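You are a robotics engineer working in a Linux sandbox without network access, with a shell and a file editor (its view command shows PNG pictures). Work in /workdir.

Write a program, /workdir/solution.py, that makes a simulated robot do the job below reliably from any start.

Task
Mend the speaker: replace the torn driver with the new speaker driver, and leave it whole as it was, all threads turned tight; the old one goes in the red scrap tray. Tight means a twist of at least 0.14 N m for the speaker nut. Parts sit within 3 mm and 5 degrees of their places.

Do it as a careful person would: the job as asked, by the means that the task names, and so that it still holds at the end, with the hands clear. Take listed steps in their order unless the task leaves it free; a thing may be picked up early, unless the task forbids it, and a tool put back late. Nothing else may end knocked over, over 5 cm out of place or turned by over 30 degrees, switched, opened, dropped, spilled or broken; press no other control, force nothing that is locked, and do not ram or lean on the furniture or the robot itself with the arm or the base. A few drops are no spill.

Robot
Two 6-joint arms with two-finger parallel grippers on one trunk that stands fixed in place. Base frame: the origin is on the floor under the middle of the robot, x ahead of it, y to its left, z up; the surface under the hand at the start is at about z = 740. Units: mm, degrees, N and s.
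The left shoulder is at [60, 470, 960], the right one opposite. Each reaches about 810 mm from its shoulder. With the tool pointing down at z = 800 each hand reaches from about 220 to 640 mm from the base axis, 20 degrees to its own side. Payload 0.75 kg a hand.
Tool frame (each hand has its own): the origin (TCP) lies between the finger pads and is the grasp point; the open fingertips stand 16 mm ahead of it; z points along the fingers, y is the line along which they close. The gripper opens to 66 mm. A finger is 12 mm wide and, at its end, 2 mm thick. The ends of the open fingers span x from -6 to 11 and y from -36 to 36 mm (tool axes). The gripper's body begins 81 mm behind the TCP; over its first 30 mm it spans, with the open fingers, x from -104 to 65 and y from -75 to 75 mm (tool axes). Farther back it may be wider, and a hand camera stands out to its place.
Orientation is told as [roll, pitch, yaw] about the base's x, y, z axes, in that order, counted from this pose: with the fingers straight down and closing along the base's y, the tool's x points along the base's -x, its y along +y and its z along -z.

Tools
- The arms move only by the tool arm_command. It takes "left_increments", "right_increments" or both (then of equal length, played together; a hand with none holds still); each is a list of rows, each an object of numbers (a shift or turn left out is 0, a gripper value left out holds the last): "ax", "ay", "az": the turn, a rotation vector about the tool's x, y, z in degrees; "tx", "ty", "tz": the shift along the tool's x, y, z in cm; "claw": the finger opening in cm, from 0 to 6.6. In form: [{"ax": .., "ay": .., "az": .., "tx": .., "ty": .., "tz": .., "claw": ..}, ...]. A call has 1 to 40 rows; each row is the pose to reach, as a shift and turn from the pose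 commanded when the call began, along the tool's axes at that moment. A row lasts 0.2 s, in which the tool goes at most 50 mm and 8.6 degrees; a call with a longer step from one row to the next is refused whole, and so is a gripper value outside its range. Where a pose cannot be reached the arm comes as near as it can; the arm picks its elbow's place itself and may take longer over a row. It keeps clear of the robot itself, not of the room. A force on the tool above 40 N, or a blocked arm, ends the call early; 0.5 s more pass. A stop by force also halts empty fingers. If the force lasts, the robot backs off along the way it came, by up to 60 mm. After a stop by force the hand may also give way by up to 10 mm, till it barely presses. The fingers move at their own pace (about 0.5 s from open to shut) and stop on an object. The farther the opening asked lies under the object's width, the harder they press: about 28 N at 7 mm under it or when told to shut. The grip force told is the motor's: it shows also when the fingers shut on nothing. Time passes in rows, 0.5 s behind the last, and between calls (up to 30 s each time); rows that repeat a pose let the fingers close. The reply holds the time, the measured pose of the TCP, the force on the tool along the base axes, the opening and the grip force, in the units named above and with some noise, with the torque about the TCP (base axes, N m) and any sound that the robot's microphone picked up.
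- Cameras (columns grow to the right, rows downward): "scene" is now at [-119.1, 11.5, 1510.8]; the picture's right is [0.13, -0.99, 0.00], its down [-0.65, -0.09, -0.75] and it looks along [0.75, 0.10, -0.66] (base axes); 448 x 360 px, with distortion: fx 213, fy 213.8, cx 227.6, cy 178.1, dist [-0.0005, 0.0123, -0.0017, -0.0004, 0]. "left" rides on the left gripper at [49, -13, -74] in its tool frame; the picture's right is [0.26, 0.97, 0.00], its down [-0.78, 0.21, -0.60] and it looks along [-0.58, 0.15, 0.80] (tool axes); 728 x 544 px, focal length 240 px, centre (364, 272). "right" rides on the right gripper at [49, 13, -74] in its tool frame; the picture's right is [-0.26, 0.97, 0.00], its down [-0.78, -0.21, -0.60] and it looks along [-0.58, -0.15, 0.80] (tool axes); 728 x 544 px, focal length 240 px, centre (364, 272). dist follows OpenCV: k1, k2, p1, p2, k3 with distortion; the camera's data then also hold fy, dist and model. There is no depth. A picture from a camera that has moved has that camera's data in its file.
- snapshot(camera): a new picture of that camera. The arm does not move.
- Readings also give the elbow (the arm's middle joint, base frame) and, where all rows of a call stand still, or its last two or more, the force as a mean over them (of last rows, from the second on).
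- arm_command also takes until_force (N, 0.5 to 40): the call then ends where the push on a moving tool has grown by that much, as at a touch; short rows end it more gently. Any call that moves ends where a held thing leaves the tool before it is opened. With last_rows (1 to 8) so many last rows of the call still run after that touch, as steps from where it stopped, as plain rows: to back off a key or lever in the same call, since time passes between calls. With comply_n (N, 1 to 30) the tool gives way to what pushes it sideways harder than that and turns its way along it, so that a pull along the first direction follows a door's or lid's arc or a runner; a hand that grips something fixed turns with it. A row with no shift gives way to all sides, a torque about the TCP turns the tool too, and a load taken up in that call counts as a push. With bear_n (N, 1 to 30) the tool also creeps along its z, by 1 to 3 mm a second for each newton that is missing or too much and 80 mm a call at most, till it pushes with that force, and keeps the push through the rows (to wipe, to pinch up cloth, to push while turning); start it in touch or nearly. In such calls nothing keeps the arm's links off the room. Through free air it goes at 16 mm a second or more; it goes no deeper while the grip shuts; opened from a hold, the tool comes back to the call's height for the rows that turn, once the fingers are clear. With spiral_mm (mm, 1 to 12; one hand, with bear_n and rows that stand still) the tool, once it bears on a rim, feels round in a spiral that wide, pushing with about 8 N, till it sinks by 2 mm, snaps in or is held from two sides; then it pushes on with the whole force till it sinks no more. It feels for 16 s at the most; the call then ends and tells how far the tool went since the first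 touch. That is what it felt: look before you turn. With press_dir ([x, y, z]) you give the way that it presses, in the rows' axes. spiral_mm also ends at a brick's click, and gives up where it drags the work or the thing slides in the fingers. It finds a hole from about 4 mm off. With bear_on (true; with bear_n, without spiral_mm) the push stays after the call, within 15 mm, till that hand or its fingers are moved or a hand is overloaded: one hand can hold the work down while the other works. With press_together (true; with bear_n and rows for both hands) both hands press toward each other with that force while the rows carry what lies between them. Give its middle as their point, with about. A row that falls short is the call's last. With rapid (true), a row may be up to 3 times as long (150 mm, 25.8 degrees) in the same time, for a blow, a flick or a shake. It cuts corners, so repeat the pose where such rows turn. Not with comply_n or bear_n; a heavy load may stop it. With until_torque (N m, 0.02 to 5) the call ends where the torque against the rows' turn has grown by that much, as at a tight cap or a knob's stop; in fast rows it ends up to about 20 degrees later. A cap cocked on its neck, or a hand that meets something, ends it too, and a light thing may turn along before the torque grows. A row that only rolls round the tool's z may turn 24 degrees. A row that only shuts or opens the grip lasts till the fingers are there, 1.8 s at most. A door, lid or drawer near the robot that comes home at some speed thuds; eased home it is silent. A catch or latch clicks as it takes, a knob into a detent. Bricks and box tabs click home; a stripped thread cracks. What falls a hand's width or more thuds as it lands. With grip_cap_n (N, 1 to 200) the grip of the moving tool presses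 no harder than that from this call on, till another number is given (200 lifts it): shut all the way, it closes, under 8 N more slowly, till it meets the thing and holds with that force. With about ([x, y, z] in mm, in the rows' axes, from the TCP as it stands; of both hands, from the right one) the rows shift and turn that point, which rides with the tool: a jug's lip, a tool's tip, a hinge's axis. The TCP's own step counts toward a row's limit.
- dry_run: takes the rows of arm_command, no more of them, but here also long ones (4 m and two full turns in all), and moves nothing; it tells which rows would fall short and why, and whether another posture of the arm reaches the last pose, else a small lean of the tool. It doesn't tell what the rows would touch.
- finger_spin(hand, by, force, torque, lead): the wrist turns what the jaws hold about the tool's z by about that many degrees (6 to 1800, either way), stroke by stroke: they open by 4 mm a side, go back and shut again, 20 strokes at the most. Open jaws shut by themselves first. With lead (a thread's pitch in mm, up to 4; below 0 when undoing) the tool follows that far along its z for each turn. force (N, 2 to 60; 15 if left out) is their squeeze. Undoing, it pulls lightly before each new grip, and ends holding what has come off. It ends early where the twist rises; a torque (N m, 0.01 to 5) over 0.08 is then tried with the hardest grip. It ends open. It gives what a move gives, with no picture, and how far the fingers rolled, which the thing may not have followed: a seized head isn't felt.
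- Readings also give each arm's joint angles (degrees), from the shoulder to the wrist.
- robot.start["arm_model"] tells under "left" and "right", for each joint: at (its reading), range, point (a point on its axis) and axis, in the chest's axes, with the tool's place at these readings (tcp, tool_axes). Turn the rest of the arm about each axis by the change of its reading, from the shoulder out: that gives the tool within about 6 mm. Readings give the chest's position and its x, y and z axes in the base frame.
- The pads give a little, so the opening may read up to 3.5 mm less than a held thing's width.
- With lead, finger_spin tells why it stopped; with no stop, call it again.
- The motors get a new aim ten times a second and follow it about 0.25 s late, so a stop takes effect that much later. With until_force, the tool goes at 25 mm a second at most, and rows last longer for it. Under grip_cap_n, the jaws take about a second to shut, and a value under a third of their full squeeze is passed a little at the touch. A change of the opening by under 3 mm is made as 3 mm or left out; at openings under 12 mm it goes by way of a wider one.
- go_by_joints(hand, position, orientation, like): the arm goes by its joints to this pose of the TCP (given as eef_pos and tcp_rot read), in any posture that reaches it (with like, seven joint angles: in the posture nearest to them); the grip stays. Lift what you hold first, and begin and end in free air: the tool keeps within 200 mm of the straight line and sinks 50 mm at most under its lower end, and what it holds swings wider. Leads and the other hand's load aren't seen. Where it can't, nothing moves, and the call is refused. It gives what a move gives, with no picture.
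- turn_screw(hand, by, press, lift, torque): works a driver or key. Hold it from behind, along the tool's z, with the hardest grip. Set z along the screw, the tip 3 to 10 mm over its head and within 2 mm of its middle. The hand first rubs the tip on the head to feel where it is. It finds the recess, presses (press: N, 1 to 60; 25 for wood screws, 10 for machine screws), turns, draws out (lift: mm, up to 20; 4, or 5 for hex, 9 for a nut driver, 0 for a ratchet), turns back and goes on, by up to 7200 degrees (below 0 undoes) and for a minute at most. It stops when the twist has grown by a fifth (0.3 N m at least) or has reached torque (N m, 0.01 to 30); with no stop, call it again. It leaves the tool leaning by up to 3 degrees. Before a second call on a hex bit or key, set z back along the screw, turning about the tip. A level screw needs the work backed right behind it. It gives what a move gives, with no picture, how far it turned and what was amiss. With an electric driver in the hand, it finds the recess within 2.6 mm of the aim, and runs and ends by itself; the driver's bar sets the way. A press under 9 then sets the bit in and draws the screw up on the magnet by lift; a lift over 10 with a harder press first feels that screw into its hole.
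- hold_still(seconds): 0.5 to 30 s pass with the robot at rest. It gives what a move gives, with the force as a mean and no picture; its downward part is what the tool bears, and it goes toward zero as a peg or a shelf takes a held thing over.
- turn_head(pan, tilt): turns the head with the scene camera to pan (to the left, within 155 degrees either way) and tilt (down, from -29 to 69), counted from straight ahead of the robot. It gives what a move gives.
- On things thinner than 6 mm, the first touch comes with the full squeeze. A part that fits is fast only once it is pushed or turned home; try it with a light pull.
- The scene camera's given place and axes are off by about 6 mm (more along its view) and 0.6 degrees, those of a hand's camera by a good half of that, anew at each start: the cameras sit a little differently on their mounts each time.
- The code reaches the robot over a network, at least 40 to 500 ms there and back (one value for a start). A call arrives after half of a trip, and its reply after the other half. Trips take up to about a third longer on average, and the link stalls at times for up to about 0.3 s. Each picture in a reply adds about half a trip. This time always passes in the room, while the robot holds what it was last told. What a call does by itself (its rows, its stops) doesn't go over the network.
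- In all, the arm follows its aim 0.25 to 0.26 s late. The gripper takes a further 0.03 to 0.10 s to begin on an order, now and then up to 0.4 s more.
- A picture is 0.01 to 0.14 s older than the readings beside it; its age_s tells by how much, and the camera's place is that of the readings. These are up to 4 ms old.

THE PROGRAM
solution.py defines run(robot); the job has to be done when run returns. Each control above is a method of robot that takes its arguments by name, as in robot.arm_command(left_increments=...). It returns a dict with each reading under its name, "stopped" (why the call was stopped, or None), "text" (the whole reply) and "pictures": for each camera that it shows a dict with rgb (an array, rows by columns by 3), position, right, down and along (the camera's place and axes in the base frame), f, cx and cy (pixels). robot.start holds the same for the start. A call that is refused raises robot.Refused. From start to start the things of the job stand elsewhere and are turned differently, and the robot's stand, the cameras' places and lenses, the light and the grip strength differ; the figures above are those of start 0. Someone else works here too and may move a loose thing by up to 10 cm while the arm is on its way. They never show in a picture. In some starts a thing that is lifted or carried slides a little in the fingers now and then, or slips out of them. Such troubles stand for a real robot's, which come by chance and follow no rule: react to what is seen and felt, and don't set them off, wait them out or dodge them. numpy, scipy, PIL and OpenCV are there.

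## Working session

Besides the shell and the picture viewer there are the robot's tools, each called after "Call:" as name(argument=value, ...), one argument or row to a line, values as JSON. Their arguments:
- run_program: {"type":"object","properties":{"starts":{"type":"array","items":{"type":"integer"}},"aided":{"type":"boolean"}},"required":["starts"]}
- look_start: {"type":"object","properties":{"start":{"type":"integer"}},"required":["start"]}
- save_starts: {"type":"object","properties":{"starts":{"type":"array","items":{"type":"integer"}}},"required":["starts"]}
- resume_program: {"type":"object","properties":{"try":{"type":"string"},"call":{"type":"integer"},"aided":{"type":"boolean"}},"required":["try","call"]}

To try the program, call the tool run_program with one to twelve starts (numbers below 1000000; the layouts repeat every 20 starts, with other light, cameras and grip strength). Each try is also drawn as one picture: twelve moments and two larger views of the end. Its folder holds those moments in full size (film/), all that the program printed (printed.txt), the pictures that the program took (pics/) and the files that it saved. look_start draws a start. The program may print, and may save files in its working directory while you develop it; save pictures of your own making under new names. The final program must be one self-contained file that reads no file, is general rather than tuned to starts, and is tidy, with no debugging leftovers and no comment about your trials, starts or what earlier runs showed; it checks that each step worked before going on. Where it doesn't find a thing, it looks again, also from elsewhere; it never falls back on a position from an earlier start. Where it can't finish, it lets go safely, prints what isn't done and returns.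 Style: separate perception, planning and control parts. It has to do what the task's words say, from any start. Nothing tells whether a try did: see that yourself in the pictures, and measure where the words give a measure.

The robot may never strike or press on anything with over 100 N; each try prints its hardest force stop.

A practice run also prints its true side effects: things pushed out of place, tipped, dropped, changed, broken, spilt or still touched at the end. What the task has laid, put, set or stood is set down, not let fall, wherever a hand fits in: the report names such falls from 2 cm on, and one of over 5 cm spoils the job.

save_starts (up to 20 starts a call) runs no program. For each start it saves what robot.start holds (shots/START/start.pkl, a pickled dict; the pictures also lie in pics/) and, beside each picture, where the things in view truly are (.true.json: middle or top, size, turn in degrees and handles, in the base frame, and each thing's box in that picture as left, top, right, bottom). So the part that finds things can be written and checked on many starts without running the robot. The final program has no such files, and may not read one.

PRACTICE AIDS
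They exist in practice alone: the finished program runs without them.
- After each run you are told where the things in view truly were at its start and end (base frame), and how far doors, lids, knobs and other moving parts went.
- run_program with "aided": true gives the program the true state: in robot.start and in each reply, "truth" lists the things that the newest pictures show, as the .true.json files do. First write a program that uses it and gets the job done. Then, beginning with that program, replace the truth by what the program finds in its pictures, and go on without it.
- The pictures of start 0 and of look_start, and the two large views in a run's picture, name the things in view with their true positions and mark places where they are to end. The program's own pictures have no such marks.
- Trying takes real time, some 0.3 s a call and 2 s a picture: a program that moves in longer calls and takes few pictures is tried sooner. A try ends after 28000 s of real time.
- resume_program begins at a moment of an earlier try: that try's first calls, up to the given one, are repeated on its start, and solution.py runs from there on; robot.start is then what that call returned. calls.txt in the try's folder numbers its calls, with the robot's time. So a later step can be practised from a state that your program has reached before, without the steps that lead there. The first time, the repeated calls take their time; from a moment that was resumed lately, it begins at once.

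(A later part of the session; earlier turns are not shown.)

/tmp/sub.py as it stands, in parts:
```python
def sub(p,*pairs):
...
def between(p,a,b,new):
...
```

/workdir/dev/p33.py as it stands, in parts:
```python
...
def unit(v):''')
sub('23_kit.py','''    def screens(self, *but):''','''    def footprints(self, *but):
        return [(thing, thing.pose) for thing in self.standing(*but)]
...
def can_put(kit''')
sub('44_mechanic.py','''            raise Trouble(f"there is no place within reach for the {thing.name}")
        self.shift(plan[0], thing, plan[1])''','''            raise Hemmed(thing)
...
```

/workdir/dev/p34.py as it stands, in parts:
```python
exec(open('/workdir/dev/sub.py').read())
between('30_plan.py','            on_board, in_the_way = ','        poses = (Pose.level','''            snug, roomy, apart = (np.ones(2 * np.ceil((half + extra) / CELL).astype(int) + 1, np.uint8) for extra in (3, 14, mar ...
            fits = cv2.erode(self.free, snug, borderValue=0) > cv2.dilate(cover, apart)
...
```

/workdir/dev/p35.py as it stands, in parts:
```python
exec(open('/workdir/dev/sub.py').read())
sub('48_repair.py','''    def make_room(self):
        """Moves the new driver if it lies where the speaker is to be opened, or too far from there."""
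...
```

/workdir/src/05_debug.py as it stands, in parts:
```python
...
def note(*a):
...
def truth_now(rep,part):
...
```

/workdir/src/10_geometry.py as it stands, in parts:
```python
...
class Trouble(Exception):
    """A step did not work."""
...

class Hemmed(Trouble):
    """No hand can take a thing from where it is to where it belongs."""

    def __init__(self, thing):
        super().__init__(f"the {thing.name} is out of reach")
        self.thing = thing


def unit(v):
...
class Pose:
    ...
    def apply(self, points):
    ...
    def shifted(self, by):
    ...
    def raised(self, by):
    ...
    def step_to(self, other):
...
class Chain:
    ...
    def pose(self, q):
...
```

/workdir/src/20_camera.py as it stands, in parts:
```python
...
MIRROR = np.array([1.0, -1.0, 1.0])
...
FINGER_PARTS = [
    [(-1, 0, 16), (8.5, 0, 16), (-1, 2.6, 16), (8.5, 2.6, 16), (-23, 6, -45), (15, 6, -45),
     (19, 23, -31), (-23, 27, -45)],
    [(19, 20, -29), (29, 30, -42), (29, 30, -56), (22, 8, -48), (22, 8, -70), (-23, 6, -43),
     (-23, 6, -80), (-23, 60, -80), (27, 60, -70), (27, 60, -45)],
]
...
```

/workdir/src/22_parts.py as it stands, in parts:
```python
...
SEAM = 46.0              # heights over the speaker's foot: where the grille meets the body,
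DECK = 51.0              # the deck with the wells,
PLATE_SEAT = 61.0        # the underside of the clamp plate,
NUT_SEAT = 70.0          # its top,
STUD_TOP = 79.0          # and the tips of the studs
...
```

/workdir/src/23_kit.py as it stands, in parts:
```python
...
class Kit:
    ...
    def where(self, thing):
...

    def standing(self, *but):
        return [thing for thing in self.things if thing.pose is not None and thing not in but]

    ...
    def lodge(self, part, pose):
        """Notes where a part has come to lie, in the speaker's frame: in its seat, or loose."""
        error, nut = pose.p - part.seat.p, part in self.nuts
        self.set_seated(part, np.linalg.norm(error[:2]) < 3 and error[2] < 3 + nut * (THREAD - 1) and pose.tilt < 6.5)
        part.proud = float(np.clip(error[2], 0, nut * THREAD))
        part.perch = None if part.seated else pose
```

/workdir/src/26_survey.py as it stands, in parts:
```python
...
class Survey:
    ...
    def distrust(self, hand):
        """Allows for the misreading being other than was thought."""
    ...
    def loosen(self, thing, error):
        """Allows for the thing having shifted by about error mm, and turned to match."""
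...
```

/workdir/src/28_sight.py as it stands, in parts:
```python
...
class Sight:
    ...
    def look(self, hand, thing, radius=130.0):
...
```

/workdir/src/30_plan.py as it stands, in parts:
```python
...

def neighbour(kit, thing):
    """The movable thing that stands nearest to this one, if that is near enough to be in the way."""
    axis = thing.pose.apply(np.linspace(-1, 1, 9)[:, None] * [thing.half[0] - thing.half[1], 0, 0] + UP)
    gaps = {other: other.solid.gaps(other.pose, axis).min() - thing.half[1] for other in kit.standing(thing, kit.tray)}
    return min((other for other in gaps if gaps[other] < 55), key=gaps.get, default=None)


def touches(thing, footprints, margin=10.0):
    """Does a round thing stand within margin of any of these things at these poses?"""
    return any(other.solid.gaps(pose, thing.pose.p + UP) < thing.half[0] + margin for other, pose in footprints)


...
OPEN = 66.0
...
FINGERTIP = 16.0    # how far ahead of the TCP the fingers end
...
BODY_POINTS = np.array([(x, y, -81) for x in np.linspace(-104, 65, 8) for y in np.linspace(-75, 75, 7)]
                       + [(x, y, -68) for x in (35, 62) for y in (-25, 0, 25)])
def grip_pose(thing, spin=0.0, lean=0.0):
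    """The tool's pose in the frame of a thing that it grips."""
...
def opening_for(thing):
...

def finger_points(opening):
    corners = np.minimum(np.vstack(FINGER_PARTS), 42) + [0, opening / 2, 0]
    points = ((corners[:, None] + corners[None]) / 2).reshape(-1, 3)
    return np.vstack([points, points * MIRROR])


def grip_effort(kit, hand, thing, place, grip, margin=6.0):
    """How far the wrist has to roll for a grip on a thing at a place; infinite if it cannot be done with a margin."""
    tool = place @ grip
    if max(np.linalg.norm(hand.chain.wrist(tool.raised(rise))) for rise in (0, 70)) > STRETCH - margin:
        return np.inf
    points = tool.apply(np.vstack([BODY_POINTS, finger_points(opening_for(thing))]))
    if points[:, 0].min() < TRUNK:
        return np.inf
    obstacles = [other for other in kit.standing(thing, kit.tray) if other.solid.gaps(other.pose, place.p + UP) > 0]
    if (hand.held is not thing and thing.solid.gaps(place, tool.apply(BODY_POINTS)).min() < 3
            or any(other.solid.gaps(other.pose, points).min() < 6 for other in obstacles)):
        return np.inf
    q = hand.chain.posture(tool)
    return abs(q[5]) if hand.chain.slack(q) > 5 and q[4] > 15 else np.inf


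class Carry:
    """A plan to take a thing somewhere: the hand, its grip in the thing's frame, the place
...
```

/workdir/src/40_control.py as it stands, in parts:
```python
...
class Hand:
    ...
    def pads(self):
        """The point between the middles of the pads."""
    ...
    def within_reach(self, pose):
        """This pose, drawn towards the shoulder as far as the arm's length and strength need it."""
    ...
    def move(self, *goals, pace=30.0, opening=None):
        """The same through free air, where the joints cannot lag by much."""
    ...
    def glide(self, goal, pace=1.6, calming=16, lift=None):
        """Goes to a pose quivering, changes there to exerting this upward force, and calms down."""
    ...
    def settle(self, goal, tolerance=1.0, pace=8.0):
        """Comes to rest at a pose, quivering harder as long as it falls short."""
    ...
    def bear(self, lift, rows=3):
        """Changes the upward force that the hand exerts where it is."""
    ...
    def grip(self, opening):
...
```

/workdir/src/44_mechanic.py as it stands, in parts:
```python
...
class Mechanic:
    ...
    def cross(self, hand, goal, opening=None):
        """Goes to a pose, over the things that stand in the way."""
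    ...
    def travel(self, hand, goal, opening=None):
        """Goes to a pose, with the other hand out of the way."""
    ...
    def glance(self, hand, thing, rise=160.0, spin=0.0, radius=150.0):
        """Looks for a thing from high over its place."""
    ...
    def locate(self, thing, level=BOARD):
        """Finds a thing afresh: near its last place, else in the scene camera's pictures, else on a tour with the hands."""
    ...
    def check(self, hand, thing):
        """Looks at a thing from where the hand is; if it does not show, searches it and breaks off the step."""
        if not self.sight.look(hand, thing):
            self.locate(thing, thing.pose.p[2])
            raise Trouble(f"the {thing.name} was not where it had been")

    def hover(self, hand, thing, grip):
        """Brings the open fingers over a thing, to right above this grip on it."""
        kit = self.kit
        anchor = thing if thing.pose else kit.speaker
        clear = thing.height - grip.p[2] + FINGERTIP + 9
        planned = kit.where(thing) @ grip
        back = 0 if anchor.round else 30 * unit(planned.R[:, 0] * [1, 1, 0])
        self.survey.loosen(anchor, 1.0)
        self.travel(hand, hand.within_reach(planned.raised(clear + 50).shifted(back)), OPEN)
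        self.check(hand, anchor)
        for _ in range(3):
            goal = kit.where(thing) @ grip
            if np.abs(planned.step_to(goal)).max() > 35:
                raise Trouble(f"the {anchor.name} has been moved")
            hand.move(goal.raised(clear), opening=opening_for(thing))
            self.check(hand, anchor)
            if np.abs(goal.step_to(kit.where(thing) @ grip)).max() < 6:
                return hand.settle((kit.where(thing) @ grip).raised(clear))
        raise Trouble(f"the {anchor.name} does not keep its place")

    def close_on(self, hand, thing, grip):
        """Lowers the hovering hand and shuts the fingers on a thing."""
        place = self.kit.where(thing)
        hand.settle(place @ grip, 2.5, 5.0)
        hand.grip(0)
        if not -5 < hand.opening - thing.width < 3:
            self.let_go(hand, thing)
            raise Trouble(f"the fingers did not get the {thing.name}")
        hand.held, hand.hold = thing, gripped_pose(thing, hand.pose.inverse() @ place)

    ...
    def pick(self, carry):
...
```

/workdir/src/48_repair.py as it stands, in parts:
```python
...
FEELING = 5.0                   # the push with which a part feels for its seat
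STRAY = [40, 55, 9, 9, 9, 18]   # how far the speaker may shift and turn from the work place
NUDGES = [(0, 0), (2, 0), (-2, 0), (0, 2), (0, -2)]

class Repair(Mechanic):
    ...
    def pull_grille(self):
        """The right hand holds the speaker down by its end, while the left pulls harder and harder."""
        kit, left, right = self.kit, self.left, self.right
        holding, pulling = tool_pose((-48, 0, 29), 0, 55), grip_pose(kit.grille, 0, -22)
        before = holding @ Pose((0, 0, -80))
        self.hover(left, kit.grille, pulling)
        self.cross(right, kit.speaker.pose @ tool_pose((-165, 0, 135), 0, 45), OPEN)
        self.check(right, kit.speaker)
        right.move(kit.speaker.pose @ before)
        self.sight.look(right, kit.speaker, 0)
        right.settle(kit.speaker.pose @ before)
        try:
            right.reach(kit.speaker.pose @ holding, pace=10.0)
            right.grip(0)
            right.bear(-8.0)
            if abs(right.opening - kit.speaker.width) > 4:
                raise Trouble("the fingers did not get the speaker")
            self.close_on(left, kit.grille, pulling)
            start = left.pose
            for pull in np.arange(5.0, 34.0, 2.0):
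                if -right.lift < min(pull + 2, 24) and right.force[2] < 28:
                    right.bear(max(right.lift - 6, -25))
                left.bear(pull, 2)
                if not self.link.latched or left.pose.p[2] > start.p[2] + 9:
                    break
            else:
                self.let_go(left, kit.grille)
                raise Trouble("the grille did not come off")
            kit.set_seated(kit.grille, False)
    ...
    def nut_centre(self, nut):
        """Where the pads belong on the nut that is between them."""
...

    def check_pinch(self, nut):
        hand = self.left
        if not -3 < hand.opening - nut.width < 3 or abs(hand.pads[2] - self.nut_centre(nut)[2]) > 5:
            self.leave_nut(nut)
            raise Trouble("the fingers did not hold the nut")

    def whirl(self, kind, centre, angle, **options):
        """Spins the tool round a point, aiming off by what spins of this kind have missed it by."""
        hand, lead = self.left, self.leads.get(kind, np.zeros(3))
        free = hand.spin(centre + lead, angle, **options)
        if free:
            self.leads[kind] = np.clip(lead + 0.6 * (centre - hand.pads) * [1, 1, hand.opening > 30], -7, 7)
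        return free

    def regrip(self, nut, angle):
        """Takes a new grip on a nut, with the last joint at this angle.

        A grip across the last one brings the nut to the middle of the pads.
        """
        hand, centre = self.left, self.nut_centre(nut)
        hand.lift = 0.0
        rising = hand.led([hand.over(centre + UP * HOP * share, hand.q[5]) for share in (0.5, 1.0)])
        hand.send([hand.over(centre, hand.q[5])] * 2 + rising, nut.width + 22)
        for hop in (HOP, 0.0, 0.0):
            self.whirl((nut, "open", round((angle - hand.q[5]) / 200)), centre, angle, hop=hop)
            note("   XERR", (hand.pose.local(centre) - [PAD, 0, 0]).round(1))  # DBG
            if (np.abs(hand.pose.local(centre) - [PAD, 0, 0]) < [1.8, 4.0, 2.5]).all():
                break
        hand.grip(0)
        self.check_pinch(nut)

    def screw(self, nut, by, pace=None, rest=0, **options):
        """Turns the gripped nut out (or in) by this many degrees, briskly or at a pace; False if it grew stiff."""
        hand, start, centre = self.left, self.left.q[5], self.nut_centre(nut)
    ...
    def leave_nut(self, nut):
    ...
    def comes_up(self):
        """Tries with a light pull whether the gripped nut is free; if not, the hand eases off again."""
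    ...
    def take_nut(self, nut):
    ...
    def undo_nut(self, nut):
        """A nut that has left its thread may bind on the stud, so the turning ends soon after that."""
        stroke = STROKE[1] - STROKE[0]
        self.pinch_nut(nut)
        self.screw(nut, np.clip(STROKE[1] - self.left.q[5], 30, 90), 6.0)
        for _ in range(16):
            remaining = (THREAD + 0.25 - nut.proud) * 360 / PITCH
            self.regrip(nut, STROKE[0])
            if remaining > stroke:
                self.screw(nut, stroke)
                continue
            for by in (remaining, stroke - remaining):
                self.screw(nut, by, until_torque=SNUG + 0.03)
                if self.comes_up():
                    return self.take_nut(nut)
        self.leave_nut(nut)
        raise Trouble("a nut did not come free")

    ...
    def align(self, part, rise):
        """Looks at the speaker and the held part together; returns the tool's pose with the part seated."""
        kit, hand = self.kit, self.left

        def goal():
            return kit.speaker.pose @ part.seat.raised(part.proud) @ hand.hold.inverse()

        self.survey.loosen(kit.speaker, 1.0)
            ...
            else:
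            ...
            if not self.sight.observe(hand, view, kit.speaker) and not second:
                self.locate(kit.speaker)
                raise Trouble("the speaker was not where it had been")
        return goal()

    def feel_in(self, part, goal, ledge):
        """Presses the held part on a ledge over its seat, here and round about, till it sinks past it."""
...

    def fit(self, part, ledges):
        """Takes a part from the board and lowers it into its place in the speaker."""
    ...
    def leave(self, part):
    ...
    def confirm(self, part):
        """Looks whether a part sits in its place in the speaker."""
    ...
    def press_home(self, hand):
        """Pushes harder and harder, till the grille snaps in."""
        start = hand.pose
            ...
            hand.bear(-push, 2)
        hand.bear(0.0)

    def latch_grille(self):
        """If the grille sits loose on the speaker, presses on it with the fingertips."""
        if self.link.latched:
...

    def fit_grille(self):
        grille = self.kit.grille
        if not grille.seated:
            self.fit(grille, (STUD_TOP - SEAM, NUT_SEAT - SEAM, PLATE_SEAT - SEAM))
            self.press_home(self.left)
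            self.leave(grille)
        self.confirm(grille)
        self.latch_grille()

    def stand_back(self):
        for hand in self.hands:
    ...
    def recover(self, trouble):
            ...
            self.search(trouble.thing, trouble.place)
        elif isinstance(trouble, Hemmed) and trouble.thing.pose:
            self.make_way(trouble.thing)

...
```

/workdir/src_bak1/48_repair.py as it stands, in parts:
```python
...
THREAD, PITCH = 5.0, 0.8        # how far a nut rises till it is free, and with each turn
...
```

```bash
cd /workdir && cat src/24_fit.py src/05_debug.py b.sh final.sh sl.sh cl.sh dev/sub.py
```

```text
# =============================================================================
# Perception: finding a part in a picture
# =============================================================================

BOARD_COLOUR = np.array([120.0, 155.0, 134.0])


def ramp(values, low, high):
    return np.clip((values - low) / (high - low), 0, 1)


def board_colour(rgb):
    """The green board's colour in this picture, or None if too little of it shows."""
    pixels = rgb[::4, ::4].reshape(-1, 3) + 1.0
    u, v = np.log(pixels[:, 1] / pixels[:, 0]), np.log(pixels[:, 2] / pixels[:, 1])
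    green = pixels[(u - v > 0.2) & (u > 0.08) & (u < 0.7) & (v < 0.08) & (pixels[:, 1] > 45)]
    if len(green) < 120:
        return None
    return np.median(green / green[:, 1:2], axis=0) * np.percentile(green[:, 1], 65)


def colour_layers(rgb, board):
    """How much each pixel looks like each of the parts' materials."""
    level = np.log(rgb * (BOARD_COLOUR / board).astype(np.float32) + 4)
    u, v = level[..., 1] - level[..., 0], level[..., 2] - level[..., 1]
    lit = ramp(level.max(axis=2), 2.9, 3.4)
    solid = ramp(np.hypot(u - 0.25, v + 0.14), 0.08, 0.24)
    return np.dstack([
        solid,
        solid * ramp(-level[..., 1], -5.1, -4.85),
        ramp(u, 0.3, 0.6) * ramp(v, -0.17, -0.05) * lit,
        1.6 * level.mean(axis=2),
        ramp(-v, 0.3, 0.8) * ramp(u, -0.7, -0.5) * lit,
        ramp(-u, 0.1, 0.4) * ramp(-v, 0.1, 0.35) * lit,
        ramp(-u, 0.4, 0.8) * ramp(v, -0.45, -0.25) * lit]).astype(np.float32)


class View:
    """One picture, with the camera's pose and the solids that ride with the camera, posed in its frame."""

    def __init__(self, picture, camera, board, screens=()):
        self.lens, self.camera, self.screens = Lens(picture), camera, list(screens)
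        rgb = picture["rgb"]
        if "dist" in picture:
            given = np.array([[picture["f"], 0, picture["cx"]], [0, picture["fy"], picture["cy"]], [0, 0, 1]])
            wanted = np.array([[picture["f"], 0, picture["cx"]], [0, picture["f"], picture["cy"]], [0, 0, 1]])
            rgb = cv2.undistort(rgb, given, np.array(picture["dist"], float), None, wanted)
        self.rgb = cv2.GaussianBlur(rgb.astype(np.float32), (0, 0), 0.8)
        self.light = cv2.GaussianBlur(rgb.astype(np.float32) ** 2.2, (0, 0), 0.8)
        self.layers = colour_layers(self.rgb, board)

    def project(self, points):
        return self.lens.project(self.camera, points)

    def shows(self, points, screens=()):
        """Which of these points lie in the picture with nothing before them."""
        seen = self.lens.inside(self.project(points)) & (self.camera.local(points)[:, 2] > 15)
        for solid, pose in [(solid, self.camera @ pose) for solid, pose in self.screens] + list(screens):
            seen &= ~solid.hides(pose, self.camera.p, points)
        return seen

    def layer_at(self, points, layer):
        """A colour layer's values at these points; NaN outside the picture."""
        pixels = self.project(points)
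        index = np.clip(np.rint(pixels).astype(int), 0, self.lens.size - 1)
        return np.where(self.lens.inside(pixels, 0), self.layers[index[..., 1], index[..., 0], layer], np.nan)

    def clear(self, points):
        """A quick test for many points: does the sight to the table there pass the fingers?"""
        if not hasattr(self, "open_sight"):
            grid = np.dstack(np.meshgrid(*(np.arange(4, n + 8, 8) for n in self.lens.size)))
            far = 130 * self.lens.rays(Pose(), grid.reshape(-1, 2))
            hidden = [solid.hides(pose, np.zeros(3), far) for solid, pose in self.screens]
            self.open_sight = ~np.any(hidden + [np.zeros(len(far), bool)], axis=0).reshape(grid.shape[:2])
        index = np.clip(self.project(points).astype(int), 0, self.lens.size - 1) // 8
        return self.open_sight[index[..., 1], index[..., 0]]


class Match:
    """An outline laid on a picture: its pose, how many edge points showed and which share of them fit.

    What the edges alone say about a step s from that pose: they cost s.weight.s - 2 pull.s.
    """

    def __init__(self, pose, count=0, share=0.0, weight=None, pull=None):
        self.pose, self.count, self.share, self.weight, self.pull = pose, count, share, weight, pull

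    @property
    def merit(self):
        return self.share * self.count / (self.count + 6)


def rough_scores(view, outline, pose, steps, reach):
    """How well the outline suits the colours when the pose is moved by each of the steps."""
    axes = Rotation.from_rotvec(steps[:, 3:], degrees=True).as_matrix() @ pose.R
    origins = pose.p + steps[:, :3]
    high, low = (np.einsum("kij,nj->kni", axes, points, optimize=True) + origins[:, None] for points in (
        outline.points + outline.high * np.minimum(outline.depth, reach)[:, None],
        outline.points + outline.low * reach))
    contrast = np.clip(view.layer_at(high, outline.layer) - view.layer_at(low, outline.layer), -1, 1)
    seen = outline.faces(np.einsum("kji,kj->ki", axes, view.camera.p - origins))
    seen &= np.isfinite(contrast) & view.clear(low)
    return np.where(seen, contrast, 0).sum(axis=1) / (seen.sum(axis=1) + 0.12 * len(outline))


def rough_poses(view, outline, pose, spread, keep=3):
    """The likeliest few poses within a covariance, by drawing many and breeding the best."""
    rng = np.random.default_rng(0)
    outline = outline[::max(1, len(outline) // 90)]
    values, vectors = np.linalg.eigh(spread)
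    root = vectors * np.sqrt(np.maximum(values, 0))
    size = np.abs(outline.points).max()
    effect = np.linalg.norm(root * np.repeat([1, np.radians(size)], 3)[:, None], axis=0) + 1e-9
    pixel = np.linalg.norm(pose.p - view.camera.p) / view.lens.f
    reach = float(np.clip(effect.max(), 2.0, max(min(outline.depth.max(), 12.0), 2 * pixel)))
    draws = rng.normal(size=(int(np.clip(300 * effect.max() / reach, 300, 6000)), 6)) * 1.4
    draws[0] = 0
    while True:
        scores = rough_scores(view, outline, pose, draws @ root.T, reach) - 0.004 * (draws ** 2).sum(axis=1)
        best = []
        for draw in draws[np.argsort(-scores)[:200]]:
            if all(np.abs((draw - other) * effect).max() > reach for other in best):
                best.append(draw)
        if reach <= max(2.0, 1.5 * pixel):
            return [pose.moved(root @ draw) for draw in best[:keep]]
        parents = np.repeat(best[:12], 70, axis=0)
        draws = np.vstack([best[:12], parents + rng.normal(size=parents.shape) * np.minimum(0.6 * reach / effect, 0.7)])
        reach *= 0.65


def edge_shifts(view, outline, pose, reach, screens):
    """Looks across each visible edge point: the points, their normals in the picture,
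    how far off the edge lies along these and whether there is one."""
    outline = outline[outline.faces(pose.local(view.camera.p))]
    outline = outline[view.shows(pose.apply(outline.points), screens)]
    if len(outline) == 0:
        return np.zeros((0, 3)), np.zeros((0, 2)), np.zeros(0), np.zeros(0, bool)
    pixels, along, inward, outward = (view.project(pose.apply(outline.points + 0.1 * way))
                                      for way in (0, outline.tangents, outline.high, outline.low))
    along = unit(along - pixels)
    normals = along[:, ::-1] * [-1, 1]
    normals *= np.sign(((outward - inward) * normals).sum(axis=1))[:, None]

    def across(image, places):
        spots = pixels[:, None] + places[..., None] * normals[:, None]
        return sum(sample(image, spots + k * along[:, None]) for k in (-1, 0, 1)) / 3

    places = np.arange(-reach - 2, reach + 2.01, 0.5)
    layers = np.concatenate([across(view.layers[..., k:k + 4].copy(), places) for k in (0, 4)], axis=2)
    falls = layers[:, :-6] - layers[:, 6:]
    falls[..., BRASS] = np.maximum(falls[..., BRASS], 0.5 * falls[..., SOLID])     # glare may whiten brass
    falls = np.minimum(falls[np.arange(len(outline)), :, outline.layer], 1.2) * (1 - 0.3 * (places[3:-3] / reach) ** 2)
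    shifts, strength = peaks(falls, places[3:-3])
    near = np.arange(-2.5, 2.6, 0.5)
    colours = across(view.light, shifts[:, None] + near)
    extra, _ = peaks(np.linalg.norm(colours[:, 4:] - colours[:, :-4], axis=2), near[2:-2])
    return pose.apply(outline.points), normals, shifts + extra, strength > 0.16


def refine(view, outline, pose, prior, spread, screens):
    """Draws a pose onto the edges in the picture."""
    stiffness = np.linalg.inv(spread + 1e-4 * np.eye(6))
    for reach in (7, 5, 3, 2.5, 2.5):
        points, normals, shifts, found = edge_shifts(view, outline, pose, reach, screens)
        if found.sum() < 6:
            return Match(pose)
        pixels = view.project(points)
        ways = list(np.eye(3)) + [np.radians(np.cross(axis, points - pose.p)) for axis in np.eye(3)]
        slopes = np.array([((view.project(points + 0.01 * way) - pixels) * normals).sum(axis=1) for way in ways]).T * 100
        trust = found * min(1.0, 40 / found.sum()) / 0.4 ** 2
        step = np.zeros(6)
        for scale in np.array([3.0, 1.5, 1.0, 1.0]) * reach / 5:
            weights = trust / (1 + ((slopes @ step - shifts) / scale) ** 2)
            weight, pull = slopes.T @ (slopes * weights[:, None]), slopes.T @ (weights * shifts)
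            step = np.linalg.solve(weight + stiffness, pull - stiffness @ prior.step_to(pose))
        pose = pose.moved(step)
    fitting = found & (np.abs(slopes @ step - shifts) < 1.0)
    return Match(pose, len(points), float(fitting.mean()), weight, pull - weight @ step)


def find(view, outline, pose, spread, screens=()):
    """The best match of an outline near a pose. The spread is a covariance of steps, or six
    standard deviations; screens are the solids, with their poses, that may hide some of it."""
    spread = np.diag(np.square(spread)) if np.ndim(spread) == 1 else spread
    matches = [refine(view, outline, start, pose, spread, screens)
               for start in [pose] + rough_poses(view, outline, pose, spread)]
    return max(matches, key=lambda match: match.merit)


def sweep(view, thing, centre, radius, screens, keep=5):
    """The likeliest few places for a thing that stands level with centre, within radius of it."""
    outline = thing.outline[::max(1, len(thing.outline) // 50)]
    reach = min(0.45 * thing.half[1], 13.0)
    line = np.arange(-radius, radius + 1, 1.2 * reach)
    shifts = np.array([(x, y, 0.0) for x in line for y in line if np.hypot(x, y) <= radius])
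    shifts = shifts[view.shows(centre.p + shifts + UP * thing.height, screens)]
    yaws = [0.0] if thing.round else np.arange(-90.0, 90.0, 10.0)
    steps = np.array([np.r_[shift, 0, 0, yaw] for yaw in yaws for shift in shifts]).reshape(-1, 6)
    scores = np.concatenate([rough_scores(view, outline, centre, steps[k:k + 3000], reach)
                             for k in range(0, len(steps), 3000)] or [[]])
    best = []
    for step in steps[np.argsort(-scores)[:400]]:
        if all(np.linalg.norm(step[:2] - other[:2]) > 1.5 * thing.half[1] for other in best):
            best.append(step)
    return [centre.moved(step) for step in best[:keep]]
import pickle, time, os, traceback
_LOG = open('log.txt', 'w')
_T0 = time.time()
def note(*a):
    print(*a, file=_LOG); _LOG.flush()
def extra(rep):
    return ' | '.join(l.split('; the commanded')[0] for l in rep['text'].split('\n') if not l.startswith(('left_', 'right_', 'chest', 'head pan', 'time:', 'stops so far')) and 'joints allow' not in l)
def things(rep):
    return [(t['name'].replace('speaker ',''), t['centre'], t['yaw'], t['tilt']) for t in rep.get('truth') or [] if 'centre' in t and not any(w in t['name'] for w in ('leaflet', 'board', 'tray'))]
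np.set_printoptions(precision=2,suppress=True,linewidth=220)
_N=[0]
def show(view,hand,thing,outline,match,screens,text):
    _N[0]+=1;n=_N[0]
    note(f"SEE {n} {hand.side[0]} {thing.name} n={match.count} share={match.share:.2f} {text}")
    im=view.raw[0]['rgb'][:,:,::-1].copy()
    P,nn,s,f=edge_shifts(view,outline,match.pose,2.5,screens)
    if len(P):
        for q,a,b in zip(view.project(P),f,s): cv2.circle(im,(int(q[0]*8),int(q[1]*8)),9,(0,0,255) if not a else (0,255,0) if abs(b)<1 else (0,200,255),-1,cv2.LINE_AA,3)
    im=cv2.rotate(im,cv2.ROTATE_180);cv2.putText(im,f"{n} {thing.name} {match.share:.2f}",(5,22),0,0.7,(0,255,255),2)
    cv2.imwrite(f'see{n:03d}.jpg',im,[cv2.IMWRITE_JPEG_QUALITY,80])
def verify(view,hand,thing):
    name={'speaker':'speaker body','grille':'speaker grille','clamp plate':'driver clamp','nut':'speaker nut','new driver':'speaker driver'}.get(thing.name,thing.name)
    T=[t for t in view.raw[2] or [] if t['name']==name and 'centre' in t]
    e=''
    if T:
        t=min(T,key=lambda t:np.linalg.norm(t['centre'][:2]-thing.pose.p[:2]));e=f"err {(thing.pose.p[:2]-t['centre'][:2]).round(1)} {0 if thing.round else wrap(thing.pose.yaw-t['yaw'],180):.1f}"
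    note(f"    at {thing.pose.p.round(1)} {thing.pose.yaw:.1f} off {hand.offset.round(1)} {e}")
RESUME=None
STOP=99
_C=[0]
def calls(): return _C[0]
class Counted:
    def __init__(s,r):
        s.r=r;s.start=pickle.load(open(os.path.dirname(RESUME)+'/start.pkl','rb')) if RESUME else r.start;s.Refused=r.Refused
        pickle.dump(s.start,open('start.pkl','wb'))
    def __getattr__(s,k):
        f=getattr(s.r,k)
        def g(**a):
            rep=f(**a);_C[0]+=1;s.last=rep;return rep
        return g
class _P(pickle.Pickler):
    def persistent_id(s,o):
        if isinstance(o,Counted): return 'robot'
        if isinstance(o,type) and globals().get(o.__name__) is o and o.__module__==Pose.__module__: return o.__name__
        if isinstance(o,Outline):
            for k in ('CLOSED','PLATED','BARE','GRILLE','PLATE','NUT','DRIVER','TORN','TRAY'):
                if globals()[k] is o: return k
def restore(robot,repair):
    if not RESUME: return 0,repair
    class U(pickle.Unpickler):
        def persistent_load(s,k): return robot if k=='robot' else globals()[k]
    i,c,n,r=U(open(RESUME,'rb')).load();_C[0]=c;_N[0]=n
    for k,v in vars(repair).items(): vars(r).setdefault(k,v)
    for a,b in zip(r.kit.things,repair.kit.things):
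        for k,v in vars(b).items():
            if k in('tip_z','weight') or k not in vars(a): setattr(a,k,v)
    for a,b in zip(r.hands,repair.hands):
        for k,v in vars(b).items(): vars(a).setdefault(k,v)
    r.left.partner,r.right.partner=r.right,r.left
    r.left.link=r.right.link=r.sight.link=r.link
    for n in r.kit.nuts: n.outline=NUT
    return i,r
def checkpoint(i,first,name,repair):
    if i<first or i>STOP: return False
    WATCH[1:]={1:['speaker driver'],2:['speaker grille'],3:['speaker driver'],4:['speaker nut'],5:['speaker nut'],6:['driver clamp'],8:['torn driver'],9:['speaker driver'],10:['driver clamp'],11:['speaker nut','driver clamp'],12:['speaker nut','driver clamp'],13:['speaker nut','driver clamp'],14:['speaker grille'],15:['speaker grille'],16:['speaker grille']}.get(i,[])
    note(f"==== STEP {i} {name} call {calls()} real {time.time()-_T0:.0f} cpu {time.process_time():.0f}")
    with open(f'ck{i:02d}.pkl','wb') as f: _P(f).dump((i,calls(),_N[0],repair))
    return True
TNAME={'speaker':'speaker body','grille':'speaker grille','clamp plate':'driver clamp','nut':'speaker nut','new driver':'speaker driver'}
def truth_now(rep,part):
    T=rep.link.robot.last.get('truth') or []
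    B=[t for t in T if t['name']=='speaker body'];P=[t for t in T if t['name']==TNAME.get(part.name,part.name)]
    if not B or not P: return ''
    b=Pose.level([*B[0]['centre'][:2],BOARD],rep.kit.speaker.pose.yaw+wrap(B[0]['yaw']-rep.kit.speaker.pose.yaw,180))
    P=[(b.local(np.array(t['centre'])-UP*part.height/2)-part.seat.p,t) for t in P]
    d,t=min(P,key=lambda x:np.linalg.norm(x[0]))
    return f"true {d.round(1)} yaw {t['yaw']} tilt {t['tilt']} body {B[0]['centre']} {B[0]['yaw']} {B[0]['tilt']}"

WATCH=['speaker body']
def brief(rep):
    return ' '.join(f"<{t['name'].split()[-1]} {' '.join(str(round(v,1)) for v in t['centre'])} y{t['yaw']} t{t['tilt']}>" for t in rep.get('truth') or [] if t['name'] in WATCH and 'centre' in t)
# b.sh [run dir] [step] [stop]
cd /workdir
cat src/10_geometry.py src/05_debug.py src/[2-5]*.py > solution.py
if [ -n "$1" ] && [ "$1" != "-" ]; then f=$(ls -d runs/$1*| head -1)/ck$(printf %02d $2).pkl; sed -i "s#^RESUME=None#RESUME='/workdir/$f'#" solution.py; echo $f; grep "==== STEP $2 " $(dirname $f)/log.txt; fi
if [ -n "$3" ]; then sed -i "s#^STOP=99#STOP=$3#" solution.py; fi
python3 -m py_compile solution.py
# builds the final solution.py (no debugging) from src/
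cd /workdir
cat src/10_geometry.py src/[2-5]*.py | grep -v '# DBG$' | sed 's/for index, (name, step) in enumerate(todo):/for index, (_, step) in enumerate(todo):/' > solution.py
python3 -m py_compile solution.py && python3 -m pyflakes solution.py 2>/dev/null; grep -n 'note(\|DBG\|verify(\|show(' solution.py; wc -l solution.py
# short log
sh lg.sh $1 | grep -v '^ [lr] #' | grep -v '^ at \|^ settle\|proud\|XERR' | grep -v '^SEE.*share=\(0\.[789]\|1\).*surprise [0-9]$\|^SEE.*share=\(0\.[6789]\|1\).*held \[-\?[01]\.[0-9]* -\?0\.[0-9]* -\?[01]\.' | cut -c1-${2:-190}
# cl.sh run 'from regex' 'to regex' [width]
d=$(ls -d runs/$1* | tail -1)
sed -n "/$2/,/$3/p" $d/log.txt | sed "s/\.0\([ ,>]\)/\1/g; s/  */ /g; s/\[ /[/g; s/ \]/]/g; s/ t=[0-9.]*//; s/<body/<b/; s/<clamp/<c/; s/{'rapid': True}/R/; s/{'until_torque': \([0-9.]*\)}/UT\1/; s/{'rapid': True, 'until_torque': \([0-9.]*\)}/RUT\1/; s/(the readings are from after the stop)//" | grep -v '^ at \|^ settle' | cut -c1-${4:-250}
def sub(p,*pairs):
    p='/workdir/src/'+p; s=open(p).read()
    for a,b in zip(pairs[::2],pairs[1::2]):
        assert a in s,(p,a); s=s.replace(a,b)
    open(p,'w').write(s)
def between(p,a,b,new):
    p='/workdir/src/'+p; s=open(p).read()
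    i=s.index(a); j=s.index(b,i) if b else len(s)
    open(p,'w').write(s[:i]+new+s[j:])
```

```bash
cd /workdir && rm -rf src_bak5 && cp -r src src_bak5 && for d in runs/03[0-3]*; do echo "$d: $(sed -n '/==== STEP . taking the grille off/,/==== STEP/p' $d/log.txt | grep '^SEE [0-9]* r' | cut -d' ' -f5- | sed 's/  */ /g' | tr '\n' ';')"; done 2>/dev/null | cut -c1-260
```

```text
runs/030_start24: n=111 share=0.89 step [ 4.2 5.1 3.1 0.7 2.5 -3.1] surprise 6;n=40 share=0.80 step [-1.2 1.4 -0.8 0.7 -0. 0.2] surprise 6;
runs/030_start29: n=97 share=0.96 step [ 3.9 -1.6 -3.1 0.3 -0.6 -0.7] surprise 5;n=42 share=0.81 step [-1.1 0.5 -0.8 0.3 -0. 0.1] surprise 2;
runs/031_start20: n=110 share=0.91 step [-4.4 1.3 -3.4 0.1 0.2 -0.7] surprise 4;n=40 share=0.85 step [ 0.2 2.4 -0.5 1.3 -0.1 -0.1] surprise 9;
runs/031_start27: n=88 share=0.86 step [ 4. 4.6 -1.4 0.6 0.5 -0.4] surprise 17;n=41 share=0.95 step [ 0.9 1.6 0.8 0.8 -0.7 0.2] surprise 6;
runs/031_start37: n=110 share=0.95 step [ -7.4 -5.1 -15.4 -2.1 -3. 0.5] surprise 4;n=40 share=0.80 step [ 0.8 5. 5. 1.2 -0.4 0.3] surprise 6;
runs/031_start39: n=89 share=0.85 step [20.1 2.3 0.5 1.2 0.1 -0.7] surprise 8;n=40 share=0.75 step [-2. 0.2 -1.1 0.2 -0.4 0.4] surprise 7;
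runs/032_start41: n=110 share=0.93 step [-3.3 -3.7 -8. -1.2 -0.8 -0.8] surprise 1;n=42 share=0.95 step [-1. 2.6 2. 0.6 0.4 0.2] surprise 2;
runs/032_start42: n=89 share=0.97 step [ 1.6 4.1 4.5 1.7 -4.4 3.9] surprise 12;n=40 share=0.88 step [-3.8 -0.5 -1.9 -0.5 -0.3 0.4] surprise 5;
runs/032_start47: n=89 share=0.81 step [1.5 4.8 4.7 2.8 0.3 1.1] surprise 38;n=40 share=0.80 step [-2.1 6.5 5.3 2. 0. 0.5] surprise 19;
runs/032_start48: n=110 share=0.94 step [-21.2 -10.8 -11. -1.3 -1. 2. ] surprise 2;n=40 share=0.88 step [-1.6 2. 0.5 0.6 -0.2 0.3] surprise 2;
runs/033_start29: n=103 share=0.92 step [ 3.1 -1.4 -3.5 0.3 -0.9 -0.8] surprise 3;n=40 share=0.75 step [-1.1 1.6 -1.1 0.3 0.2 0.2] surprise 2;
runs/033_start48: n=110 share=0.87 step [-23.4 -9.1 -10.7 -1.4 -0.7 2.2] surprise 1;n=40 share=0.88 step [-1.2 2.5 0.1 0.6 -0.5 0.2] surprise 3;
runs/033_start60: n=110 share=0.97 step [-3.2 -6.2 -6.6 -0.2 -0. -2. ] surprise 5;n=42 share=0.86 step [-3.2 3.1 -4.5 0.1 0.2 0.2] surprise 10;
runs/033_start63: n=89 share=0.82 step [17.2 2.7 22.4 6.1 2.8 -4.4] surprise 26;n=40 share=0.82 step [-16.4 2.3 -8.1 -2. 2. 1.4] surprise 35;n=110 share=0.86 step [ 0. 2.7 -1.4 -0.2 0. -1. ] surprise 11;n=40 share=0.82 step [-12. 3.2 -1.9 -0.9 1.1 1.1] surpris
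runs/033_start66: n=110 share=0.88 step [-0.5 -0.3 1.7 0.6 0. -2.1] surprise 1;n=42 share=0.86 step [-3.3 3.3 0.1 0. 0.3 0.5] surprise 3;
runs/033_start69: n=94 share=0.91 step [ 3.9 1.5 -1.6 0.7 -0.2 -0.7] surprise 4;n=40 share=0.80 step [-1.7 1.3 -0.9 0.4 0.2 0.2] surprise 3;n=108 share=0.95 step [ 0.4 1.5 0.1 0.4 -0.1 0. ] surprise 1;n=40 share=0.75 step [-0.5 0.7 -0. 0.3 0.2 0.1] surprise 1;
runs/033_start70: n=89 share=0.97 step [16.8 15.3 -0.3 0.9 1.8 -0.5] surprise 8;n=40 share=0.78 step [-1.9 2.3 -2. -0.2 -0.4 0.3] surprise 6;
runs/033_start71: n=111 share=0.89 step [-15.5 -5.4 -12.6 -1.8 -2.5 3.3] surprise 2;n=40 share=0.93 step [ 0.4 3.7 1.7 0.9 -0.3 0.1] surprise 3;
runs/033_start74: n=108 share=0.91 step [-7.7 0.7 -8. -0.8 1.3 0. ] surprise 1;n=40 share=0.95 step [-1.3 2.8 2.6 0.6 0.5 0.3] surprise 3;
runs/033_start75: n=110 share=0.98 step [-20.5 -8.3 -7.9 -0.9 -1.5 2.1] surprise 2;n=40 share=0.85 step [-1.6 3. 1.1 0.5 0.2 0.2] surprise 2;
runs/033_start76: n=88 share=0.95 step [15.2 0.4 -4.2 0.4 1.8 -3.3] surprise 1;n=41 share=0.80 step [-4.5 2. 2.4 0.1 -0.2 0.4] surprise 6;
runs/033_start78: n=89 share=0.94 step [21.1 -9.2 -3. 0.4 0.4 -2.3] surprise 6;n=40 share=0.78 step [-3.6 0.7 -2.2 -0.4 0.2 0.4] surprise 8;
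```

```bash
cd /workdir && cat > dev/e1.py <<'EOF'
exec(open('/workdir/dev/sub.py').read())
# --- troubles
sub('10_geometry.py', '''class Hemmed(Trouble):''', '''class Strayed(Trouble):
    """A thing does not show where it was thought to be."""

    def __init__(self, thing):
        super().__init__(f"the {thing.name} was not where it had been")
        self.thing = thing


class Hemmed(Trouble):''')
sub('44_mechanic.py', '''        """Looks at a thing from where the hand is; if it does not show, searches it and breaks off the step."""
        if not self.sight.look(hand, thing):
            self.locate(thing, thing.pose.p[2])
            raise Trouble(f"the {thing.name} was not where it had been")
''', '''        """Looks at a thing from where the hand is; if it does not show, breaks off the step."""
        if not self.sight.look(hand, thing):
            raise Strayed(thing)
''')
sub('48_repair.py', '''                self.locate(kit.speaker)
                raise Trouble("the speaker was not where it had been")
''', '''                raise Strayed(kit.speaker)
''', '''        elif isinstance(trouble, Hemmed) and trouble.thing.pose:
''', '''        elif isinstance(trouble, Strayed):
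            self.locate(trouble.thing, trouble.thing.pose.p[2])
        elif isinstance(trouble, Hemmed) and trouble.thing.pose:
''')
# --- pull_grille
sub('48_repair.py', '''        self.hover(left, kit.grille, pulling)
        self.cross(right''', '''        if not self.glance(right, kit.speaker):
            raise Strayed(kit.speaker)
        clear = self.hover(left, kit.grille, pulling)
        self.cross(right''', '''        right.move(kit.speaker.pose @ before)
        self.sight.look(right, kit.speaker, 0)
        right.settle''', '''        right.move(kit.speaker.pose @ before)
        self.survey.distrust(right)
        self.check(right, kit.speaker)
        right.settle''', '''                raise Trouble("the fingers did not get the speaker")
''', '''                raise Trouble("the fingers did not get the speaker")
            self.survey.loosen(kit.speaker, 4.0)
            self.check(left, kit.speaker)
            left.settle((kit.where(kit.grille) @ pulling).raised(clear))
''')
sub('48_repair.py', '''        clear = self.hover(left, kit.grille, pulling)''', '''        self.hover(left, kit.grille, pulling)''',
 '''            self.check(left, kit.speaker)
            left.settle((kit.where(kit.grille) @ pulling).raised(clear))
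''', '''            self.aim(left, kit.grille, pulling)
''')
between('44_mechanic.py', '    def hover(self', '    def close_on', '''    def hover(self, hand, thing, grip):
        """Brings the open fingers over a thing, to right above this grip on it."""
        anchor, planned = self.kit.anchor(thing), self.kit.where(thing) @ grip
        back = 0 if anchor.round else 30 * unit(planned.R[:, 0] * [1, 1, 0])
        self.survey.loosen(anchor, 1.0)
        self.travel(hand, hand.within_reach(planned.raised(headroom(thing, grip) + 50).shifted(back)), OPEN)
        self.check(hand, anchor)
        if np.abs(planned.step_to(self.kit.where(thing) @ grip)).max() > 35:
            raise Trouble(f"the {anchor.name} has been moved")
        hand.move((self.kit.where(thing) @ grip).raised(headroom(thing, grip)), opening=opening_for(thing))
        self.aim(hand, thing, grip)

    def aim(self, hand, thing, grip):
        """Looks at a thing from just over it and corrects the hand, till it stands right above this grip."""
        anchor = self.kit.anchor(thing)
        for _ in range(3):
            planned = self.kit.where(thing) @ grip
            self.check(hand, anchor)
            goal = self.kit.where(thing) @ grip
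            change = np.abs(planned.step_to(goal)).max()
            if change < 6:
                return hand.settle(goal.raised(headroom(thing, grip)))
            if change > 35:
                break
            hand.move(goal.raised(headroom(thing, grip)))
        raise Trouble(f"the {anchor.name} does not keep its place")

''')
sub('23_kit.py', '''    def standing(self''', '''    def anchor(self, thing):
        """What has to be seen to know where this thing is."""
        return thing if thing.pose else self.speaker

    def standing(self''',
'''        part.proud = float(np.clip(error[2], 0, nut * THREAD))
''', '''        if abs(error[2] - part.proud) > 2 or not part.seated:
            part.proud = float(np.clip(error[2], 0, nut * THREAD))
''')
sub('30_plan.py', '''def finger_points(opening):
    corners = np.minimum(np.vstack(FINGER_PARTS), 42) + [0, opening / 2, 0]
    points = ((corners[:, None] + corners[None]) / 2).reshape(-1, 3)
    return np.vstack([points, points * MIRROR])
''', '''def headroom(thing, grip):
    """How far over this grip the fingertips are clear of the thing."""
    return thing.height - grip.p[2] + FINGERTIP + 9


def hand_points(thing):
    """Points on the gripper, in the tool's frame, with its fingers opened for this thing."""
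    corners = np.minimum(np.vstack(FINGER_PARTS), 42) + [0, opening_for(thing) / 2, 0]
    points = ((corners[:, None] + corners[None]) / 2).reshape(-1, 3)
    return np.vstack([BODY_POINTS, points, points * MIRROR])


def neighbour(kit, thing):
    """The movable thing that comes nearest to a hand that grips this one, if it is near enough to be in the way."""
    spins = range(0, 360, 45 if thing.round else 180)
    points = np.vstack([(thing.pose @ grip_pose(thing, spin)).apply(hand_points(thing)) for spin in spins])
    gaps = {other: other.solid.gaps(other.pose, points).min() for other in kit.standing(thing, kit.tray)}
    return min((other for other in gaps if gaps[other] < 20), key=gaps.get, default=None)
''', '''    points = tool.apply(np.vstack([BODY_POINTS, finger_points(opening_for(thing))]))''', '''    points = tool.apply(hand_points(thing))''',
'''other.solid.gaps(other.pose, points).min() < 6 for''', '''other.solid.gaps(other.pose, points).min() < max(3, margin - 4) for''')
between('30_plan.py', 'def neighbour(kit, thing):\n    """The movable thing that stands', 'def touches', '')
# --- nuts
between('48_repair.py', '    def check_pinch', '    def whirl', '''    def overshoot(self, nut):
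        """How far the pads stand above their place on the nut."""
        return self.left.pads[2] - self.nut_centre(nut)[2]

    def check_pinch(self, nut, highest=5.0):
        if not (-3 < self.left.opening - nut.width < 3 and -5 < self.overshoot(nut) < highest):
            self.leave_nut(nut)
            self.confirm(nut)
            raise Trouble("the fingers did not hold the nut")

''')
sub('48_repair.py', '''# DBG
        self.check_pinch(nut)
        return free
''', '''# DBG
        self.check_pinch(nut, 20.0 if by > 0 else 5.0)      # a nut that comes free rises with the hand
        return free
''', '''            if remaining > stroke:
                self.screw(nut, stroke)
                continue
            for by''', '''            if remaining > stroke:
                self.screw(nut, stroke)
                if self.overshoot(nut) > 4 and self.comes_up():
                    return self.take_nut(nut)
                continue
            for by''')
# --- grille
between('48_repair.py', '    def feel_in', '    def fit(self', '''    def lean_on(self, part, goal, ledge, nudge):
        """Brings the held part to just over a ledge, nudged aside, and lets it bear down there."""
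        self.left.lift = part.weight
        self.left.glide(goal.shifted(self.kit.speaker.pose.R @ [*nudge, ledge + 1]), 2.5, 6, part.weight - FEELING)
        note("STAGE", ledge, nudge, goal.step_to(self.left.pose).round(1), self.left.force, truth_now(self, part))  # DBG

    def feel_in(self, part, goal, ledge):
        """Presses the held part on a ledge over its seat, here and round about, till it sinks past it."""
        for nudge in NUDGES:
            self.lean_on(part, goal, ledge, 2.0 * nudge)
            if self.left.pose.p[2] < goal.p[2] + ledge - min(3.0, 0.55 * ledge):
                return True
        return False

    def bed(self, part, goal):
        """Takes the held part the rest of its way; the grille is pressed, here and round about, till it snaps in."""
        if part is not self.kit.grille:
            self.left.glide(goal, 2.5, 6)
            return True
        for nudge in NUDGES:
            self.lean_on(part, goal, DECK - SEAM, 3.0 * nudge)
            if self.press_home(self.left):
                return True
        return False

    def insert(self, part, ledges):
        """Lowers the held part onto its seat; ledges are the heights over it at which it may catch."""
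        hand = self.left
        clear = max(ledges[0], STUD_TOP - part.seat.p[2] - part.proud) + 8
        for _ in range(3):
            goal = self.align(part, clear)
            if not part.round:
                hand.move(hand.pose.raised(12), goal.raised(clear + 12), goal.raised(clear), pace=20.0)
            hand.settle(goal.raised(ledges[0] + 6))
            if all(self.feel_in(part, goal, ledge) for ledge in ledges) and self.bed(part, goal):
                return
            hand.lift = part.weight
            hand.glide(goal.raised(clear), 4.0, 8)
        raise Trouble(f"the {part.name} did not go onto its seat")

''')
sub('48_repair.py', '''NUDGES = [(0, 0), (2, 0), (-2, 0), (0, 2), (0, -2)]''', '''NUDGES = np.array([(0, 0), (1, 0), (-1, 0), (0, 1), (0, -1)])''',
'''        """Pushes harder and harder, till the grille snaps in."""''', '''        """Pushes harder and harder; tells whether the grille has snapped in."""''',
'''        hand.bear(0.0)

    def latch_grille''', '''        hand.bear(0.0)
        return self.link.latched

    def latch_grille''')
between('48_repair.py', '    def fit_grille', '    def stand_back', '''    def fit_grille(self):
        grille = self.kit.grille
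        if grille.seated and not self.link.latched:
            self.pick(Carry(self.left, grille, grip_pose(grille), None))
        if not grille.seated:
            self.fit(grille, (STUD_TOP - SEAM, NUT_SEAT - SEAM, PLATE_SEAT - SEAM))
            self.leave(grille)
        self.confirm(grille)

''')
EOF
python3 dev/e1.py && sh b.sh - && grep -n "finger_points" src/* dev/*.py | head
```

```text
dev/e1.py:86:sub('30_plan.py', '''def finger_points(opening):
dev/e1.py:108:''', '''    points = tool.apply(np.vstack([BODY_POINTS, finger_points(opening_for(thing))]))''', '''    points = tool.apply(hand_points(thing))''',
dev/p31.py:15:sub('30_plan.py','''    points = tool.apply(np.vstack([BODY_POINTS, finger_points(opening_for(thing))]))
dev/p31.py:16:''','''    points = tool.apply(np.vstack([BODY_POINTS, finger_points(opening_for(thing))]))
```

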